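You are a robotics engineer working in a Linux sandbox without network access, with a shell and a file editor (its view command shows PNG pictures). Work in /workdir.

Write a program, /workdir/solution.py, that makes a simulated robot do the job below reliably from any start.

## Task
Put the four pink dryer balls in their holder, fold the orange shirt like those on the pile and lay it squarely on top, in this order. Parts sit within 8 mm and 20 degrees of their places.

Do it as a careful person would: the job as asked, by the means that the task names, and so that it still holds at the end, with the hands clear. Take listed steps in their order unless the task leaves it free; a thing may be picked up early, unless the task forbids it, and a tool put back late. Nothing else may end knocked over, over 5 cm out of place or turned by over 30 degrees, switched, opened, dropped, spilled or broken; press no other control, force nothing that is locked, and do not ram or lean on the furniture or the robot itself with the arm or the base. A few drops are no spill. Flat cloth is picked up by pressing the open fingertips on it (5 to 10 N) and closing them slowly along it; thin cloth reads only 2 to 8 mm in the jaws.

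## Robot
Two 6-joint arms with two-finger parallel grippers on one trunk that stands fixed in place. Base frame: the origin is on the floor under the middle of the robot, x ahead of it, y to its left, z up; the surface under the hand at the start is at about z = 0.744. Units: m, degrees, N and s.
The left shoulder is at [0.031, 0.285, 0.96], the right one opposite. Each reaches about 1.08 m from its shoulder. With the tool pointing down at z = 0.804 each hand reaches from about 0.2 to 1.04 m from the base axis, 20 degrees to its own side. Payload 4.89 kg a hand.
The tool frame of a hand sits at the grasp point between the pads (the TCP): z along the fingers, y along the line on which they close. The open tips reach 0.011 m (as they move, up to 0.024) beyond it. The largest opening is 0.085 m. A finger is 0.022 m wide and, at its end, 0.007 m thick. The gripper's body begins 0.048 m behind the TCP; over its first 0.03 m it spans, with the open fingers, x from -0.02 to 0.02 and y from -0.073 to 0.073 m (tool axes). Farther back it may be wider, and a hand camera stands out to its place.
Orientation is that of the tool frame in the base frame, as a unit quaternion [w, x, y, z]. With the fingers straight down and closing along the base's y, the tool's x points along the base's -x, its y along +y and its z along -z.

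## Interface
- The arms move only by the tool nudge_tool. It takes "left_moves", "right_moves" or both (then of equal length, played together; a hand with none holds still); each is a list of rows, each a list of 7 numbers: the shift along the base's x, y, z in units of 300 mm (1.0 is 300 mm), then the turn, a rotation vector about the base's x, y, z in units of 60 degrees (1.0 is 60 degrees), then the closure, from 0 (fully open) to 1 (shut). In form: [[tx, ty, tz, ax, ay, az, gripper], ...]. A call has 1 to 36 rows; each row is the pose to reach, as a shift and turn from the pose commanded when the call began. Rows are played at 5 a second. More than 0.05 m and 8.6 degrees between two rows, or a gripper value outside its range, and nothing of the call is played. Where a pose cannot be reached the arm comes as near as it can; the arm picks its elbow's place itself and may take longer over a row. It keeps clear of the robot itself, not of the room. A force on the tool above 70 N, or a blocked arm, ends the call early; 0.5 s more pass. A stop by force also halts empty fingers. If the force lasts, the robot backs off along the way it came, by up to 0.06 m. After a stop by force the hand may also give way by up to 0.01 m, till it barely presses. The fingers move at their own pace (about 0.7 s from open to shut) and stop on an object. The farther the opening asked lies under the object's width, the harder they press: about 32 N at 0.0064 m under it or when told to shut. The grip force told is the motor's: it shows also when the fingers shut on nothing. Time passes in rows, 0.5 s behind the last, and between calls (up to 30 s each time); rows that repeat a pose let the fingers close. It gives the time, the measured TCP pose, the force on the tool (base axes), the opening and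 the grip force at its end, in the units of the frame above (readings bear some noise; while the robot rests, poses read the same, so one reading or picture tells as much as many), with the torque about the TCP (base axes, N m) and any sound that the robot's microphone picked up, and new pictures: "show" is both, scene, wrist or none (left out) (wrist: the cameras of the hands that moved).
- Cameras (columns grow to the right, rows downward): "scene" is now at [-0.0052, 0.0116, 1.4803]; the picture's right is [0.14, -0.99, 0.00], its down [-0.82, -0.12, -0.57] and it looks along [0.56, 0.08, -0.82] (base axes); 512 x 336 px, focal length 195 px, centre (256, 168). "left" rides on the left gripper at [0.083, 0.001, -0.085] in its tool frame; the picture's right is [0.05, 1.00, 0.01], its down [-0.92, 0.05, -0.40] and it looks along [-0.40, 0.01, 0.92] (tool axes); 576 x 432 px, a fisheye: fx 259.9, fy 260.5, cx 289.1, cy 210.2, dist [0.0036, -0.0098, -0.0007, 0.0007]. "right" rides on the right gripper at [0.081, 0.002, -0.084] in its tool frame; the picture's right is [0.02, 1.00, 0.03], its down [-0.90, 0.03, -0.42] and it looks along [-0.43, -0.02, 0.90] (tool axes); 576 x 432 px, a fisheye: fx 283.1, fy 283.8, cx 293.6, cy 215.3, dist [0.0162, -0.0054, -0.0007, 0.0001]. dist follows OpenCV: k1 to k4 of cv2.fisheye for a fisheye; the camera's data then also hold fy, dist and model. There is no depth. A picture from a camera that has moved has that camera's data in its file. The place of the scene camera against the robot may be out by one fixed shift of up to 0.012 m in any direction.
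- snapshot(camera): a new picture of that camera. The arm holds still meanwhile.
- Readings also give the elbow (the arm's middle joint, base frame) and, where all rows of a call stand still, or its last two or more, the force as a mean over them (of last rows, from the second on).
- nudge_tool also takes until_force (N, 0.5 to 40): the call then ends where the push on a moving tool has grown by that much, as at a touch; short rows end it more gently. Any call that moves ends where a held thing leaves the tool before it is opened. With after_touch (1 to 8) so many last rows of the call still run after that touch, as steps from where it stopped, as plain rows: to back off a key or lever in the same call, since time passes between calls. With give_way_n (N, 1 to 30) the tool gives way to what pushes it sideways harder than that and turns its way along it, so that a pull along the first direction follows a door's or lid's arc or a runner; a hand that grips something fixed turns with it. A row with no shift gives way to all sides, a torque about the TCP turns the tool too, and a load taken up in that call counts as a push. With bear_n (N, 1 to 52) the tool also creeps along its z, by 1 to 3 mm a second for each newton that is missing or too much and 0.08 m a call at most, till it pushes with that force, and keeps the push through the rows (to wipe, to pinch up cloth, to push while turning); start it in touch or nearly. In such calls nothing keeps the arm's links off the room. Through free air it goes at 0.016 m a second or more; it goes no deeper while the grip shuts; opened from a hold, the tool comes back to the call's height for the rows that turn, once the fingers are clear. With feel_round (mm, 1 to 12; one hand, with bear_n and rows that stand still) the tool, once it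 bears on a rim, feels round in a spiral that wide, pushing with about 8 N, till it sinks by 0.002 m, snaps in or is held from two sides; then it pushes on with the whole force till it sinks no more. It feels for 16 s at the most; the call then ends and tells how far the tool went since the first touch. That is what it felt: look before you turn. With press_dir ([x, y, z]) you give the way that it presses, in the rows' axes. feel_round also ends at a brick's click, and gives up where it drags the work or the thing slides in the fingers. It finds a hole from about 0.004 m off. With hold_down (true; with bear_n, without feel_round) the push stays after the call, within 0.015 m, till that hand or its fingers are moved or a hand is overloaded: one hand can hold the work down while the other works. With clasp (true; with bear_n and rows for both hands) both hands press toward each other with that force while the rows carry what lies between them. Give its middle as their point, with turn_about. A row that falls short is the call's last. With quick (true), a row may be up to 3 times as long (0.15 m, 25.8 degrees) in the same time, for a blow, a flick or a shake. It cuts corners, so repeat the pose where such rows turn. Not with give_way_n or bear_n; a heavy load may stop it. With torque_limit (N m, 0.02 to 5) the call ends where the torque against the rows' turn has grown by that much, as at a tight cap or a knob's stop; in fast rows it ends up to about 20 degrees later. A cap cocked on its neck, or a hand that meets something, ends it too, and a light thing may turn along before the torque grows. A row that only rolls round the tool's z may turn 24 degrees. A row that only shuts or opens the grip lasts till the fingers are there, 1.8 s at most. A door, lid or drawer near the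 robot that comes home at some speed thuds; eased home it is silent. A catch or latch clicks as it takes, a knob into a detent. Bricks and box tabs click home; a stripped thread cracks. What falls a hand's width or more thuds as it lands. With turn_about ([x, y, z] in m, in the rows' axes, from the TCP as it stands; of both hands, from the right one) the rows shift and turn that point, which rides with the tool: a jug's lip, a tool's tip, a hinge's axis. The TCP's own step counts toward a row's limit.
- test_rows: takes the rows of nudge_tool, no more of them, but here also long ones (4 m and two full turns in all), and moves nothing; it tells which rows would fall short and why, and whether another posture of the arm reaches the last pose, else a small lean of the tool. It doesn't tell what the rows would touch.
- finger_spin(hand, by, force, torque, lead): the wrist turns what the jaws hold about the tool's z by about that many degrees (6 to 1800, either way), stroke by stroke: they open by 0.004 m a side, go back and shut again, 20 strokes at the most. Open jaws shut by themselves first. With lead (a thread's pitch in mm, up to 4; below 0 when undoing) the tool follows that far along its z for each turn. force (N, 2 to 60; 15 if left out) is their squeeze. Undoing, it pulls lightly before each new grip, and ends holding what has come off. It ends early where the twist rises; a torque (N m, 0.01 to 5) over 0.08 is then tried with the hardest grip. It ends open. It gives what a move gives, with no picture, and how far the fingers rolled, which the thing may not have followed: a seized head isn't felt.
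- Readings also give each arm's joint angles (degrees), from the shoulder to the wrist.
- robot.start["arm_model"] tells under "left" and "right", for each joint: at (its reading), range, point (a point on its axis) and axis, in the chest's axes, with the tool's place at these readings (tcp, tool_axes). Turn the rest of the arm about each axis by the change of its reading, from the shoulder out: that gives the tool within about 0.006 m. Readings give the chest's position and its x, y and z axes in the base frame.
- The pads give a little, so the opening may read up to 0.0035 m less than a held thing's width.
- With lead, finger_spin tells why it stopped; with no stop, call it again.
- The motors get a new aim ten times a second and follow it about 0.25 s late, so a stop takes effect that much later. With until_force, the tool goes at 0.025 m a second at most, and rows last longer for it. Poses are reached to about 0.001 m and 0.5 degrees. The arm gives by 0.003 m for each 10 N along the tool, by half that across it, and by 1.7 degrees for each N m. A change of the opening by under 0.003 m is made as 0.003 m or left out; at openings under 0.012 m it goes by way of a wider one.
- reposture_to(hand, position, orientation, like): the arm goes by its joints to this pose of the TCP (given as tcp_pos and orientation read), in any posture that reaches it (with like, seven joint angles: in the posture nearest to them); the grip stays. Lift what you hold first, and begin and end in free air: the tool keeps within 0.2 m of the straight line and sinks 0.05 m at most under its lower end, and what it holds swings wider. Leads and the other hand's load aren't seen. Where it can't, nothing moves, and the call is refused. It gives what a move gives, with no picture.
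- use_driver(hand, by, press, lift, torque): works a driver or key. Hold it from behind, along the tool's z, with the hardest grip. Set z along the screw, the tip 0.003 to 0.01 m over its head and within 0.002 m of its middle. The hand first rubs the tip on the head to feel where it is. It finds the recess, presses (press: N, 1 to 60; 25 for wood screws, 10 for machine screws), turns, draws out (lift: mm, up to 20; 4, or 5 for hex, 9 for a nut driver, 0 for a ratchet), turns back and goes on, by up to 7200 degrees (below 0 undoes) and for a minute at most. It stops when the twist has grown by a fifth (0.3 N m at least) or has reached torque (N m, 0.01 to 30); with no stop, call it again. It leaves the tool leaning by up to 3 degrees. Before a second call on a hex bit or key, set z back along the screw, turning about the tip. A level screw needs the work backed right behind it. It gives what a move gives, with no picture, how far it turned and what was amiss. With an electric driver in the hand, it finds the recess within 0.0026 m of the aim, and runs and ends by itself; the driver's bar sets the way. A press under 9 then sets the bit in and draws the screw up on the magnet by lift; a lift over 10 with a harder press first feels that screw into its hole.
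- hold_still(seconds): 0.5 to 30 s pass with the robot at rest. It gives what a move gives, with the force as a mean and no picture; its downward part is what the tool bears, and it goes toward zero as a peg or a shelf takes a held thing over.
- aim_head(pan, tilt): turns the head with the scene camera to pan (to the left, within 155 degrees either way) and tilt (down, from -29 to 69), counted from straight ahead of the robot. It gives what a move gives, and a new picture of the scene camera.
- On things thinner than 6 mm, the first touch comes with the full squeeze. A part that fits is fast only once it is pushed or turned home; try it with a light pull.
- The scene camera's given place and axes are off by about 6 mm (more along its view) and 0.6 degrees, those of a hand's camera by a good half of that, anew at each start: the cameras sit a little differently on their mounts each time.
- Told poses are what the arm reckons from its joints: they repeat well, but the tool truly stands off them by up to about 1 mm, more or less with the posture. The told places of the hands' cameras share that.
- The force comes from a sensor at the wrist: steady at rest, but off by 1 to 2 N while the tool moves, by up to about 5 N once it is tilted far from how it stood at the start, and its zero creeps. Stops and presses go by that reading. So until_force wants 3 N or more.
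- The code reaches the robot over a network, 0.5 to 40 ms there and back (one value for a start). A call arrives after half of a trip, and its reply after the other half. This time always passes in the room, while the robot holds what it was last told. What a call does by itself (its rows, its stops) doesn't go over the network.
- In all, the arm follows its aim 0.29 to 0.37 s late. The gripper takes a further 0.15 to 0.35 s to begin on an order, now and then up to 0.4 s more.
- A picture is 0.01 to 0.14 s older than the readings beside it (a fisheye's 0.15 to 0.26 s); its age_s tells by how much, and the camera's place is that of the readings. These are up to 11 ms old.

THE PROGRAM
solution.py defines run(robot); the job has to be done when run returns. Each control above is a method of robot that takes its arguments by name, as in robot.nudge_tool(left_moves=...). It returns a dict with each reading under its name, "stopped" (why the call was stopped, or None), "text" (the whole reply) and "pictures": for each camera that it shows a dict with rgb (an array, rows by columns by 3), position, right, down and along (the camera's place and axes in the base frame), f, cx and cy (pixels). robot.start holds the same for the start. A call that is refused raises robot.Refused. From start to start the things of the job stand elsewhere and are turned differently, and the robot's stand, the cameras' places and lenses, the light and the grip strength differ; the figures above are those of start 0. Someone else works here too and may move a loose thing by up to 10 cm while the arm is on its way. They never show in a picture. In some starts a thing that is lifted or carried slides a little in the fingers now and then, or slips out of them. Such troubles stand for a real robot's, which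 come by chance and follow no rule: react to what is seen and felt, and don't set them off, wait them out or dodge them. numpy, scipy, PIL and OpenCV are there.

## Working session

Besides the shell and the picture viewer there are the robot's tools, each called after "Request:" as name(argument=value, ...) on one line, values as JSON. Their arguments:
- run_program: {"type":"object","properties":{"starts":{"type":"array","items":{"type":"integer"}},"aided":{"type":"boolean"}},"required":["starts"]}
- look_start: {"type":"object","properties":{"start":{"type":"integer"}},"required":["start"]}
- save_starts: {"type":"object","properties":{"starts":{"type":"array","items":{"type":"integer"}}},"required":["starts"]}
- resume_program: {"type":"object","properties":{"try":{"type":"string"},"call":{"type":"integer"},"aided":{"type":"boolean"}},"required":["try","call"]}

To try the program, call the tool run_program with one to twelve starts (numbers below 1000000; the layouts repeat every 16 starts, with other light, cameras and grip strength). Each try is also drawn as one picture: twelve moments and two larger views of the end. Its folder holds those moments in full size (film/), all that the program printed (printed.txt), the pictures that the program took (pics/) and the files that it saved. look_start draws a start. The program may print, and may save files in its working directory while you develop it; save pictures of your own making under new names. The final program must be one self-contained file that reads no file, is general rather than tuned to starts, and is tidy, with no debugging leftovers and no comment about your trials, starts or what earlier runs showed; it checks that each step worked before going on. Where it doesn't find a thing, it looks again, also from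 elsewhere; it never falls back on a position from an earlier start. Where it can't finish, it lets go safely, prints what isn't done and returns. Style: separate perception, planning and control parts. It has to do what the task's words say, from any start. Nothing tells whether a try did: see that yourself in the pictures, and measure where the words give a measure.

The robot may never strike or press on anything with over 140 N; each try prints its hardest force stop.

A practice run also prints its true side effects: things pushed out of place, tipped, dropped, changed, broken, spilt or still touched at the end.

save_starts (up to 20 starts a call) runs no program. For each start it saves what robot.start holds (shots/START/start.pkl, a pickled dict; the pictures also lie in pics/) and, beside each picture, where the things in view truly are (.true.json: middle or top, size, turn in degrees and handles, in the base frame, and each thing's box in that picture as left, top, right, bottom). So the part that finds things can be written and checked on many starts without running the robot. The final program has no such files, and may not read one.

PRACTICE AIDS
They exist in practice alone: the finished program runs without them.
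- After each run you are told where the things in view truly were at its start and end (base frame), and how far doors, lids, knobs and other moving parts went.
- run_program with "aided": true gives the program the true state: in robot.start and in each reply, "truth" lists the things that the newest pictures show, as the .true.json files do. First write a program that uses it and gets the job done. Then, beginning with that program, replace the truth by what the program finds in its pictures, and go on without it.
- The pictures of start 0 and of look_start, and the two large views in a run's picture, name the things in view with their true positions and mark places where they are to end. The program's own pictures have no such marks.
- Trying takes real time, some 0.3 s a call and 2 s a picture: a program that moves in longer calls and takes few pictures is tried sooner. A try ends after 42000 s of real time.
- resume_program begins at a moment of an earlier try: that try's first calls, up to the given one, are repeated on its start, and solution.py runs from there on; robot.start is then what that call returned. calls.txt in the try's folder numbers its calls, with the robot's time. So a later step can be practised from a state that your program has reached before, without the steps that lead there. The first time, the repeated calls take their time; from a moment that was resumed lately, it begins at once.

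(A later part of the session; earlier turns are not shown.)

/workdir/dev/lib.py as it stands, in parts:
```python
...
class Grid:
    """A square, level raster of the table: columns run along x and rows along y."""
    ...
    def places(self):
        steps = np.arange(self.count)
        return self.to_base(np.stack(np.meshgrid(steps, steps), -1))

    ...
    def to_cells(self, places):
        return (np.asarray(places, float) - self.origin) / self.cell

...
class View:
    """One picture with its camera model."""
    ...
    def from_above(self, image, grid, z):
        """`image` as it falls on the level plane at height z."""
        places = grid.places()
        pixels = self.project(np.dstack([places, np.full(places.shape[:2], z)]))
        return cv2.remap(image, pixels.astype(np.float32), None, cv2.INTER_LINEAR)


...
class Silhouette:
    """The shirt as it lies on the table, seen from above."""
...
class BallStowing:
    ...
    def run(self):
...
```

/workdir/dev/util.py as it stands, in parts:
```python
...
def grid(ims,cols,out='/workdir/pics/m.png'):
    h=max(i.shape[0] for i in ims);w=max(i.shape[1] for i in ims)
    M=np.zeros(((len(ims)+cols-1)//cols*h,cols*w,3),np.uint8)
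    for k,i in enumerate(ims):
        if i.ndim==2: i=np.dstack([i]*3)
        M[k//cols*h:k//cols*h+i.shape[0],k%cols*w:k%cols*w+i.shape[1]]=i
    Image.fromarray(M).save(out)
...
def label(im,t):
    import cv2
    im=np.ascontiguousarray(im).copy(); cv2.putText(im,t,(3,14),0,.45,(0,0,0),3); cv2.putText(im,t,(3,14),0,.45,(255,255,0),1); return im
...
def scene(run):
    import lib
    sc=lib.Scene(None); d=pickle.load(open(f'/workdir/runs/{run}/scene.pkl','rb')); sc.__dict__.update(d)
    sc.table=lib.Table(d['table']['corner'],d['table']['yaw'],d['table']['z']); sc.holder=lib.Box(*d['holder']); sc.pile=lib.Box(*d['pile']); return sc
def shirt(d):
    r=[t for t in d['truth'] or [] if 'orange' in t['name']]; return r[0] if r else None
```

Request:
run_program(starts=[0,1,2,3,4,5,6,9,11,13,14,15], aided=true)

```text
start 0: the program ran to its end; ended at 185 s after 122 calls; force stops 0; side effects: none; picture: runs/006_start0/film.png
truly, at the start (base frame, m): ball holder middle [0.684, -0.283, 0.757], turned -80.0 degrees; dryer ball middle [0.582, -0.088, 0.768], turned -127.0 degrees; dryer ball middle [0.403, -0.247, 0.768], turned 171.0 degrees; dryer ball middle [0.496, 0.024, 0.768], turned -160.0 degrees; dryer ball middle [0.658, -0.06, 0.768], turned -97.0 degrees; orange toddler shirt middle [0.428, 0.218, 0.768], its own corners (two of the hem, then the upper outer ends) [[0.349, 0.179, 0.746], [0.334, 0.252, 0.747], [0.42, 0.305, 0.747], [0.494, 0.202, 0.745]], the middle of its top edge [0.468, 0.296, 0.76], 20% lying open; folded toddler shirt middle [0.486, -0.468, 0.804]; folded toddler shirt middle [0.491, -0.464, 0.78]; folded toddler shirt middle [0.482, -0.465, 0.756]
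truly, at the end (base frame, m): ball holder middle [0.684, -0.283, 0.757], turned -80.0 degrees; dryer ball middle [0.706, -0.246, 0.773], turned 179.0 degrees; dryer ball middle [0.651, -0.258, 0.772], turned 140.0 degrees; dryer ball middle [0.661, -0.315, 0.772], turned 135.0 degrees; dryer ball middle [0.716, -0.305, 0.772], turned -151.0 degrees; orange toddler shirt middle [0.444, 0.059, 0.751], its own corners (two of the hem, then the upper outer ends) [[0.567, 0.194, 0.753], [0.595, -0.052, 0.746], [0.382, -0.092, 0.761], [0.375, 0.212, 0.76]], the middle of its top edge [0.334, 0.055, 0.746], 53% lying open; folded toddler shirt middle [0.486, -0.468, 0.804]; folded toddler shirt middle [0.491, -0.464, 0.78]; folded toddler shirt middle [0.482, -0.465, 0.756]

start 1: the program ran to its end; ended at 207 s after 127 calls; force stops 0; side effects: none; picture: runs/006_start1/film.png
truly, at the start (base frame, m): ball holder middle [0.713, -0.719, 0.749], turned 107.0 degrees; dryer ball middle [0.573, -0.56, 0.761], turned -115.0 degrees; dryer ball middle [0.373, -0.556, 0.761], turned 138.0 degrees; dryer ball middle [0.481, -0.599, 0.761], turned -22.0 degrees; dryer ball middle [0.409, -0.36, 0.761], turned -51.0 degrees; orange toddler shirt middle [0.709, -0.17, 0.76], its own corners (two of the hem, then the upper outer ends) [[0.644, -0.11, 0.738], [0.707, -0.07, 0.739], [0.787, -0.132, 0.739], [0.717, -0.237, 0.738]], the middle of its top edge [0.796, -0.181, 0.752], 20% lying open; folded toddler shirt middle [0.274, -0.743, 0.796]; folded toddler shirt middle [0.28, -0.741, 0.772]; folded toddler shirt middle [0.271, -0.739, 0.748]
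truly, at the end (base frame, m): ball holder middle [0.714, -0.719, 0.749], turned 107.0 degrees; dryer ball middle [0.752, -0.734, 0.766], turned -119.0 degrees; dryer ball middle [0.697, -0.753, 0.765], turned -163.0 degrees; dryer ball middle [0.736, -0.679, 0.766], turned -14.0 degrees; dryer ball middle [0.681, -0.701, 0.765], turned -78.0 degrees; orange toddler shirt middle [0.811, -0.264, 0.745], its own corners (two of the hem, then the upper outer ends) [[0.653, -0.383, 0.738], [0.693, -0.126, 0.738], [0.909, -0.127, 0.752], [0.861, -0.428, 0.756]], the middle of its top edge [0.925, -0.283, 0.738], 57% lying open

start 2: the program ran to its end; ended at 190 s after 122 calls; force stops 0; side effects: none; picture: runs/006_start2/film.png
truly, at the start (base frame, m): ball holder middle [0.86, -0.274, 0.749], turned -161.0 degrees; dryer ball middle [0.685, 0.015, 0.761], turned -179.0 degrees; dryer ball middle [0.662, -0.165, 0.761], turned -22.0 degrees; dryer ball middle [0.843, -0.018, 0.761], turned -44.0 degrees; dryer ball middle [0.54, -0.084, 0.761], turned 67.0 degrees; orange toddler shirt middle [0.598, 0.26, 0.759], its own corners (two of the hem, then the upper outer ends) [[0.54, 0.194, 0.737], [0.498, 0.256, 0.738], [0.558, 0.337, 0.738], [0.665, 0.27, 0.737]], the middle of its top edge [0.606, 0.348, 0.751], 20% lying open; folded toddler shirt middle [0.634, -0.407, 0.795]; folded toddler shirt middle [0.635, -0.401, 0.771]; folded toddler shirt middle [0.629, -0.408, 0.747]
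truly, at the end (base frame, m): ball holder middle [0.86, -0.274, 0.749], turned -161.0 degrees; dryer ball middle [0.843, -0.308, 0.765], turned 133.0 degrees; dryer ball middle [0.901, -0.293, 0.765], turned -56.0 degrees; dryer ball middle [0.882, -0.23, 0.766], turned -77.0 degrees; dryer ball middle [0.821, -0.252, 0.765], turned 27.0 degrees; orange toddler shirt middle [0.625, 0.033, 0.744], its own corners (two of the hem, then the upper outer ends) [[0.805, 0.191, 0.737], [0.782, -0.077, 0.748], [0.526, -0.097, 0.75], [0.539, 0.212, 0.747]], the middle of its top edge [0.479, 0.056, 0.737], 59% lying open; folded toddler shirt middle [0.634, -0.407, 0.795]; folded toddler shirt middle [0.635, -0.401, 0.771]; folded toddler shirt middle [0.629, -0.408, 0.747]

start 3: the program ran to its end; ended at 144 s after 102 calls; force stops 0; side effects: tot shirt is still touched; picture: runs/006_start3/film.png
truly, at the start (base frame, m): ball holder middle [0.83, -0.195, 0.745], turned 117.0 degrees; dryer ball middle [0.606, 0.072, 0.757], turned 41.0 degrees; dryer ball middle [0.518, 0.143, 0.757], turned -152.0 degrees; dryer ball middle [0.754, -0.04, 0.757], turned 53.0 degrees; dryer ball middle [0.46, -0.062, 0.757], turned -132.0 degrees; orange toddler shirt middle [0.44, 0.441, 0.755], its own corners (two of the hem, then the upper outer ends) [[0.357, 0.41, 0.734], [0.349, 0.484, 0.735], [0.441, 0.528, 0.734], [0.503, 0.418, 0.733]], the middle of its top edge [0.488, 0.514, 0.747], 20% lying open; folded toddler shirt middle [0.558, -0.23, 0.792]; folded toddler shirt middle [0.564, -0.228, 0.767]; folded toddler shirt middle [0.555, -0.226, 0.744]
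truly, at the end (base frame, m): ball holder middle [0.83, -0.195, 0.745], turned 117.0 degrees; dryer ball middle [0.846, -0.159, 0.761], turned 7.0 degrees; dryer ball middle [0.791, -0.183, 0.761], turned 154.0 degrees; dryer ball middle [0.867, -0.206, 0.761], turned 17.0 degrees; dryer ball middle [0.815, -0.232, 0.761], turned -153.0 degrees; orange toddler shirt middle [0.552, 0.385, 0.747], its own corners (two of the hem, then the upper outer ends) [[0.609, 0.114, 0.736], [0.574, 0.539, 0.751], [0.543, 0.455, 0.756], [0.487, 0.308, 0.734]], the middle of its top edge [0.516, 0.355, 0.764], 29% lying open; folded toddler shirt middle [0.555, -0.226, 0.744]; folded toddler shirt middle [0.564, -0.228, 0.767]; folded toddler shirt middle [0.558, -0.23, 0.792]

start 4: the program ran to its end; ended at 191 s after 122 calls; force stops 0; side effects: tot pile was pushed out of place; picture: runs/006_start4/film.png
truly, at the start (base frame, m): ball holder middle [0.969, -0.306, 0.761], turned -117.0 degrees; dryer ball middle [0.683, -0.09, 0.773], turned -77.0 degrees; dryer ball middle [0.778, -0.166, 0.773], turned -97.0 degrees; dryer ball middle [0.918, -0.033, 0.773], turned 178.0 degrees; dryer ball middle [0.773, -0.071, 0.773], turned -17.0 degrees; orange toddler shirt middle [0.711, 0.249, 0.771], its own corners (two of the hem, then the upper outer ends) [[0.622, 0.24, 0.75], [0.634, 0.314, 0.751], [0.733, 0.333, 0.751], [0.766, 0.21, 0.749]], the middle of its top edge [0.776, 0.307, 0.764], 20% lying open; folded toddler shirt middle [0.669, -0.382, 0.808]; folded toddler shirt middle [0.674, -0.379, 0.783]; folded toddler shirt middle [0.666, -0.378, 0.76]
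truly, at the end (base frame, m): ball holder middle [0.969, -0.306, 0.761], turned -117.0 degrees; dryer ball middle [0.925, -0.319, 0.777], turned -80.0 degrees; dryer ball middle [1.011, -0.291, 0.777], turned -121.0 degrees; dryer ball middle [0.978, -0.343, 0.777], turned 175.0 degrees; dryer ball middle [0.957, -0.263, 0.777], turned -20.0 degrees; orange toddler shirt middle [0.677, 0.086, 0.757], its own corners (two of the hem, then the upper outer ends) [[0.823, 0.187, 0.759], [0.795, -0.026, 0.75], [0.604, -0.066, 0.771], [0.598, 0.243, 0.763]], the middle of its top edge [0.564, 0.086, 0.75], 57% lying open; folded toddler shirt middle [0.667, -0.378, 0.759]; folded toddler shirt middle [0.691, -0.37, 0.78]; folded toddler shirt middle [0.736, -0.348, 0.795]

start 5: the program ran to its end; ended at 191 s after 122 calls; force stops 0; side effects: none; picture: runs/006_start5/film.png
truly, at the start (base frame, m): ball holder middle [0.926, -0.492, 0.743], turned -158.0 degrees; dryer ball middle [0.711, -0.198, 0.754], turned -11.0 degrees; dryer ball middle [0.836, -0.13, 0.754], turned 171.0 degrees; dryer ball middle [0.78, -0.228, 0.754], turned 66.0 degrees; dryer ball middle [0.625, -0.197, 0.754], turned -25.0 degrees; orange toddler shirt middle [0.743, 0.158, 0.754], its own corners (two of the hem, then the upper outer ends) [[0.658, 0.182, 0.732], [0.696, 0.246, 0.733], [0.795, 0.227, 0.733], [0.781, 0.102, 0.731]], the middle of its top edge [0.825, 0.188, 0.746], 20% lying open; folded toddler shirt middle [0.66, -0.368, 0.79]; folded toddler shirt middle [0.662, -0.362, 0.766]; folded toddler shirt middle [0.656, -0.368, 0.742]
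truly, at the end (base frame, m): ball holder middle [0.926, -0.492, 0.743], turned -158.0 degrees; dryer ball middle [0.94, -0.455, 0.758], turned -60.0 degrees; dryer ball middle [0.908, -0.528, 0.758], turned 145.0 degrees; dryer ball middle [0.964, -0.509, 0.758], turned 27.0 degrees; dryer ball middle [0.888, -0.473, 0.758], turned -103.0 degrees; orange toddler shirt middle [0.801, 0.045, 0.739], its own corners (two of the hem, then the upper outer ends) [[0.619, 0.23, 0.736], [0.569, -0.067, 0.738], [0.85, -0.118, 0.733], [0.9, 0.181, 0.732]], the middle of its top edge [0.898, 0.027, 0.736], 50% lying open; folded toddler shirt middle [0.66, -0.368, 0.79]; folded toddler shirt middle [0.662, -0.362, 0.766]; folded toddler shirt middle [0.656, -0.368, 0.742]

start 6: the program ran to its end; ended at 193 s after 122 calls; force stops 0; side effects: none; picture: runs/006_start6/film.png
truly, at the start (base frame, m): ball holder middle [0.731, -0.234, 0.751], turned -97.0 degrees; dryer ball middle [0.556, -0.113, 0.762], turned 97.0 degrees; dryer ball middle [0.586, -0.024, 0.762], turned 163.0 degrees; dryer ball middle [0.488, -0.012, 0.762], turned -6.0 degrees; dryer ball middle [0.347, -0.155, 0.762], turned -15.0 degrees; orange toddler shirt middle [0.373, 0.31, 0.762], its own corners (two of the hem, then the upper outer ends) [[0.292, 0.274, 0.741], [0.28, 0.348, 0.742], [0.369, 0.397, 0.741], [0.438, 0.29, 0.74]], the middle of its top edge [0.417, 0.385, 0.755], 20% lying open; folded toddler shirt middle [0.394, -0.337, 0.799]; folded toddler shirt middle [0.393, -0.331, 0.774]; folded toddler shirt middle [0.39, -0.339, 0.751]
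truly, at the end (base frame, m): ball holder middle [0.731, -0.234, 0.751], turned -97.0 degrees; dryer ball middle [0.761, -0.207, 0.766], turned 115.0 degrees; dryer ball middle [0.755, -0.264, 0.766], turned 169.0 degrees; dryer ball middle [0.709, -0.201, 0.766], turned -1.0 degrees; dryer ball middle [0.701, -0.261, 0.766], turned -44.0 degrees; orange toddler shirt middle [0.515, 0.129, 0.746], its own corners (two of the hem, then the upper outer ends) [[0.644, 0.246, 0.746], [0.653, -0.003, 0.744], [0.438, -0.026, 0.756], [0.45, 0.284, 0.764]], the middle of its top edge [0.401, 0.13, 0.741], 53% lying open; folded toddler shirt middle [0.416, -0.327, 0.797]; folded toddler shirt middle [0.395, -0.331, 0.774]; folded toddler shirt middle [0.39, -0.339, 0.751]

start 9: the program ran to its end; ended at 188 s after 122 calls; force stops 0; side effects: none; picture: runs/006_start9/film.png
truly, at the start (base frame, m): ball holder middle [0.987, -0.341, 0.756], turned 78.0 degrees; dryer ball middle [0.868, -0.101, 0.767], turned -90.0 degrees; dryer ball middle [0.759, -0.166, 0.767], turned -80.0 degrees; dryer ball middle [0.668, -0.098, 0.767], turned -71.0 degrees; dryer ball middle [0.716, -0.216, 0.767], turned -53.0 degrees; orange toddler shirt middle [0.776, 0.304, 0.767], its own corners (two of the hem, then the upper outer ends) [[0.688, 0.315, 0.745], [0.716, 0.384, 0.746], [0.817, 0.38, 0.746], [0.821, 0.254, 0.744]], the middle of its top edge [0.853, 0.346, 0.759], 20% lying open; folded toddler shirt middle [0.62, -0.429, 0.803]; folded toddler shirt middle [0.62, -0.423, 0.779]; folded toddler shirt middle [0.616, -0.43, 0.755]
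truly, at the end (base frame, m): ball holder middle [0.987, -0.341, 0.756], turned 78.0 degrees; dryer ball middle [1.018, -0.323, 0.771], turned -83.0 degrees; dryer ball middle [1.009, -0.376, 0.771], turned -72.0 degrees; dryer ball middle [0.95, -0.364, 0.771], turned -54.0 degrees; dryer ball middle [0.963, -0.309, 0.771], turned -31.0 degrees; orange toddler shirt middle [0.808, 0.03, 0.754], its own corners (two of the hem, then the upper outer ends) [[0.663, 0.158, 0.749], [0.594, -0.061, 0.753], [0.843, -0.133, 0.754], [0.89, 0.17, 0.763]], the middle of its top edge [0.873, 0.016, 0.749], 43% lying open; folded toddler shirt middle [0.62, -0.429, 0.803]; folded toddler shirt middle [0.62, -0.423, 0.779]; folded toddler shirt middle [0.616, -0.43, 0.755]

start 11: the program ran to its end; ended at 195 s after 122 calls; force stops 0; side effects: none; picture: runs/006_start11/film.png
truly, at the start (base frame, m): ball holder middle [0.836, -0.477, 0.758], turned 98.0 degrees; dryer ball middle [0.779, -0.103, 0.77], turned -115.0 degrees; dryer ball middle [0.607, 0.017, 0.77], turned -54.0 degrees; dryer ball middle [0.774, -0.2, 0.77], turned -152.0 degrees; dryer ball middle [0.8, -0.357, 0.77], turned -6.0 degrees; orange toddler shirt middle [0.773, 0.292, 0.767], its own corners (two of the hem, then the upper outer ends) [[0.684, 0.282, 0.746], [0.695, 0.356, 0.747], [0.794, 0.376, 0.746], [0.828, 0.255, 0.745]], the middle of its top edge [0.837, 0.351, 0.76], 20% lying open; folded toddler shirt middle [0.621, -0.422, 0.804]; folded toddler shirt middle [0.623, -0.416, 0.779]; folded toddler shirt middle [0.616, -0.421, 0.756]
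truly, at the end (base frame, m): ball holder middle [0.836, -0.478, 0.758], turned 98.0 degrees; dryer ball middle [0.804, -0.51, 0.774], turned -161.0 degrees; dryer ball middle [0.802, -0.446, 0.775], turned -119.0 degrees; dryer ball middle [0.865, -0.442, 0.774], turned 138.0 degrees; dryer ball middle [0.872, -0.504, 0.774], turned 23.0 degrees; orange toddler shirt middle [0.783, 0.028, 0.753], its own corners (two of the hem, then the upper outer ends) [[0.605, 0.196, 0.762], [0.571, -0.133, 0.746], [0.845, -0.132, 0.748], [0.867, 0.172, 0.746]], the middle of its top edge [0.895, 0.019, 0.751], 48% lying open; folded toddler shirt middle [0.621, -0.422, 0.804]; folded toddler shirt middle [0.623, -0.416, 0.779]; folded toddler shirt middle [0.616, -0.421, 0.756]

start 13: the program ran to its end; ended at 191 s after 122 calls; force stops 0; side effects: none; picture: runs/006_start13/film.png
truly, at the start (base frame, m): ball holder middle [0.892, -0.342, 0.751], turned 47.0 degrees; dryer ball middle [0.728, -0.075, 0.763], turned -41.0 degrees; dryer ball middle [0.537, -0.139, 0.763], turned 103.0 degrees; dryer ball middle [0.688, -0.281, 0.763], turned 92.0 degrees; dryer ball middle [0.586, -0.248, 0.763], turned 154.0 degrees; orange toddler shirt middle [0.663, 0.139, 0.761], its own corners (two of the hem, then the upper outer ends) [[0.579, 0.111, 0.74], [0.573, 0.185, 0.741], [0.666, 0.226, 0.74], [0.725, 0.114, 0.739]], the middle of its top edge [0.713, 0.211, 0.754], 20% lying open; folded toddler shirt middle [0.515, -0.499, 0.798]; folded toddler shirt middle [0.512, -0.494, 0.773]; folded toddler shirt middle [0.511, -0.502, 0.75]
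truly, at the end (base frame, m): ball holder middle [0.892, -0.342, 0.751], turned 47.0 degrees; dryer ball middle [0.89, -0.298, 0.767], turned -58.0 degrees; dryer ball middle [0.854, -0.342, 0.767], turned 85.0 degrees; dryer ball middle [0.935, -0.34, 0.767], turned 90.0 degrees; dryer ball middle [0.894, -0.379, 0.767], turned 154.0 degrees; orange toddler shirt middle [0.75, 0.075, 0.75], its own corners (two of the hem, then the upper outer ends) [[0.614, 0.167, 0.746], [0.506, -0.061, 0.759], [0.689, -0.006, 0.739], [0.828, 0.218, 0.755]], the middle of its top edge [0.791, 0.121, 0.747], 42% lying open; folded toddler shirt middle [0.515, -0.499, 0.798]; folded toddler shirt middle [0.512, -0.494, 0.773]; folded toddler shirt middle [0.511, -0.502, 0.75]

start 14: the program ran to its end; ended at 195 s after 122 calls; force stops 0; side effects: tot pile was pushed out of place; picture: runs/006_start14/film.png
truly, at the start (base frame, m): ball holder middle [1.002, -0.317, 0.761], turned 11.0 degrees; dryer ball middle [0.698, 0.083, 0.774], turned 153.0 degrees; dryer ball middle [0.735, -0.006, 0.774], turned -158.0 degrees; dryer ball middle [0.844, -0.123, 0.774], turned -133.0 degrees; dryer ball middle [0.651, -0.164, 0.774], turned 37.0 degrees; orange toddler shirt middle [0.707, 0.339, 0.771], its own corners (two of the hem, then the upper outer ends) [[0.618, 0.342, 0.749], [0.64, 0.414, 0.75], [0.741, 0.419, 0.75], [0.756, 0.293, 0.748]], the middle of its top edge [0.779, 0.388, 0.763], 20% lying open; folded toddler shirt middle [0.678, -0.338, 0.807]; folded toddler shirt middle [0.682, -0.334, 0.783]; folded toddler shirt middle [0.674, -0.335, 0.759]
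truly, at the end (base frame, m): ball holder middle [1.002, -0.317, 0.761], turned 11.0 degrees; dryer ball middle [0.966, -0.295, 0.778], turned 95.0 degrees; dryer ball middle [0.978, -0.356, 0.778], turned -159.0 degrees; dryer ball middle [1.039, -0.337, 0.778], turned -163.0 degrees; dryer ball middle [1.029, -0.275, 0.779], turned 49.0 degrees; orange toddler shirt middle [0.643, 0.146, 0.758], its own corners (two of the hem, then the upper outer ends) [[0.81, 0.222, 0.758], [0.838, -0.033, 0.755], [0.571, 0.015, 0.749], [0.617, 0.308, 0.77]], the middle of its top edge [0.574, 0.164, 0.753], 38% lying open

start 15: the program ran to its end; ended at 210 s after 132 calls; force stops 0; side effects: tot pile was pushed out of place; picture: runs/006_start15/film.png
truly, at the start (base frame, m): ball holder middle [0.976, -0.068, 0.751], turned -109.0 degrees; dryer ball middle [0.911, 0.183, 0.763], turned -149.0 degrees; dryer ball middle [0.774, 0.227, 0.763], turned -154.0 degrees; dryer ball middle [0.806, 0.098, 0.763], turned -76.0 degrees; dryer ball middle [0.643, 0.293, 0.763], turned 5.0 degrees; orange toddler shirt middle [0.621, 0.543, 0.76], its own corners (two of the hem, then the upper outer ends) [[0.536, 0.52, 0.739], [0.535, 0.595, 0.74], [0.63, 0.629, 0.739], [0.682, 0.514, 0.738]], the middle of its top edge [0.677, 0.611, 0.753], 20% lying open; folded toddler shirt middle [0.643, -0.087, 0.797]; folded toddler shirt middle [0.648, -0.083, 0.772]; folded toddler shirt middle [0.64, -0.084, 0.749]
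truly, at the end (base frame, m): ball holder middle [0.976, -0.068, 0.751], turned -109.0 degrees; dryer ball middle [0.993, -0.112, 0.768], turned -165.0 degrees; dryer ball middle [0.96, -0.025, 0.768], turned -169.0 degrees; dryer ball middle [1.018, -0.054, 0.768], turned -79.0 degrees; dryer ball middle [0.938, -0.093, 0.769], turned -23.0 degrees; orange toddler shirt middle [0.804, 0.326, 0.747], its own corners (two of the hem, then the upper outer ends) [[0.633, 0.547, 0.743], [0.64, 0.297, 0.743], [0.798, 0.165, 0.751], [0.905, 0.445, 0.748]], the middle of its top edge [0.876, 0.29, 0.743], 42% lying open
```

```bash
cd /workdir/runs; for d in 006_*; do echo $d $(grep -E '^(LENGTH|SPAN|LOST|TOO)' $d/log.txt | cut -c1-12) $(grep 'SHIRT laid' $d/log.txt | grep -o "open': [0-9.]*") $(grep -o ' t=.*real=[0-9]*' $d/log.txt | tail -1); done; cd ../dev; cat > tops.py <<'E'
"tops.py cell cols who run... : top views"
import sys,cv2; from util import *; from lib import *
cell=float(sys.argv[1]); cols=int(sys.argv[2]); who=sys.argv[3].split(','); ims=[]
for r in sys.argv[4:]:
    sc=scene(r)
    for f in pk(r):
        if 'scene' in f: continue
        d=pv(f); tag=d['who']+' '+f
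        if any(all(x in tag for x in w.split('+')) for w in who):
            v=View(d['pic']); S=Silhouette(v,sc.table,v.pos[:2],sc.z+.004)
            if not S.area: continue
            c=(S.places.min(0)+S.places.max(0))/2; G=Grid(c,0.4,cell); im=v.from_above(v.rgb,G,sc.z+.004); t=shirt(d)
            if t:
                for i,p in enumerate(t['own_corners']+[t['neck']]): cv2.circle(im,tuple(G.to_cells(p[:2]).astype(int).tolist()),3,[(255,0,0),(0,200,0),(0,0,255),(0,0,0),(255,255,255)][i],1)
            k=int(.14/cell); ims.append(label(up(im)[k:-k],r.split('start')[-1]+' '+f.split('/')[-1][1:-4]))
grid(ims,cols)
E
python3 tops.py 0.003 6 'view<' $(cd ../runs; ls -d 006_*)
```

```text
006_start0 LENGTH 0.428 LENGTH 0.748 SPAN 0.73744 open': 0.64 open': 0.72 open': 0.53 t=185.2 real=1514
006_start1 LENGTH 0.48 LENGTH 0.776 SPAN 0.75792 open': 0.64 open': 0.75 open': 0.57 t=207.1 real=1550
006_start11 LENGTH 0.424 LENGTH 0.764 SPAN 0.75522 open': 0.61 open': 0.48 open': 0.48 t=195.0 real=1618
006_start13 LENGTH 0.356 LENGTH 0.736 SPAN 0.75122 open': 0.62 open': 0.48 open': 0.42 t=190.7 real=1635
006_start14 LENGTH 0.42 LENGTH 0.82 SPAN 0.76776 open': 0.59 open': 0.47 open': 0.38 t=194.9 real=1708
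006_start15 LENGTH 0.46 LENGTH 0.804 SPAN 0.77 open': 0.62 open': 0.48 open': 0.42 t=210.3 real=1669
006_start2 LENGTH 0.404 LENGTH 0.656 SPAN 0.62779 open': 0.57 open': 0.68 open': 0.59 t=190.4 real=1702
006_start3 LENGTH 0.408 LENGTH 0.62 LENGTH 0.544 LOST t=144.1 real=886
006_start4 LENGTH 0.436 LENGTH 0.752 SPAN 0.76512 open': 0.62 open': 0.71 open': 0.57 t=191.1 real=1548
006_start5 LENGTH 0.384 LENGTH 0.796 SPAN 0.76331 open': 0.61 open': 0.5 open': 0.5 t=190.7 real=1558
006_start6 LENGTH 0.436 LENGTH 0.804 SPAN 0.76999 open': 0.64 open': 0.73 open': 0.53 t=192.8 real=1646
006_start9 LENGTH 0.388 LENGTH 0.708 SPAN 0.69862 open': 0.6 open': 0.53 open': 0.43 t=188.2 real=1703
```

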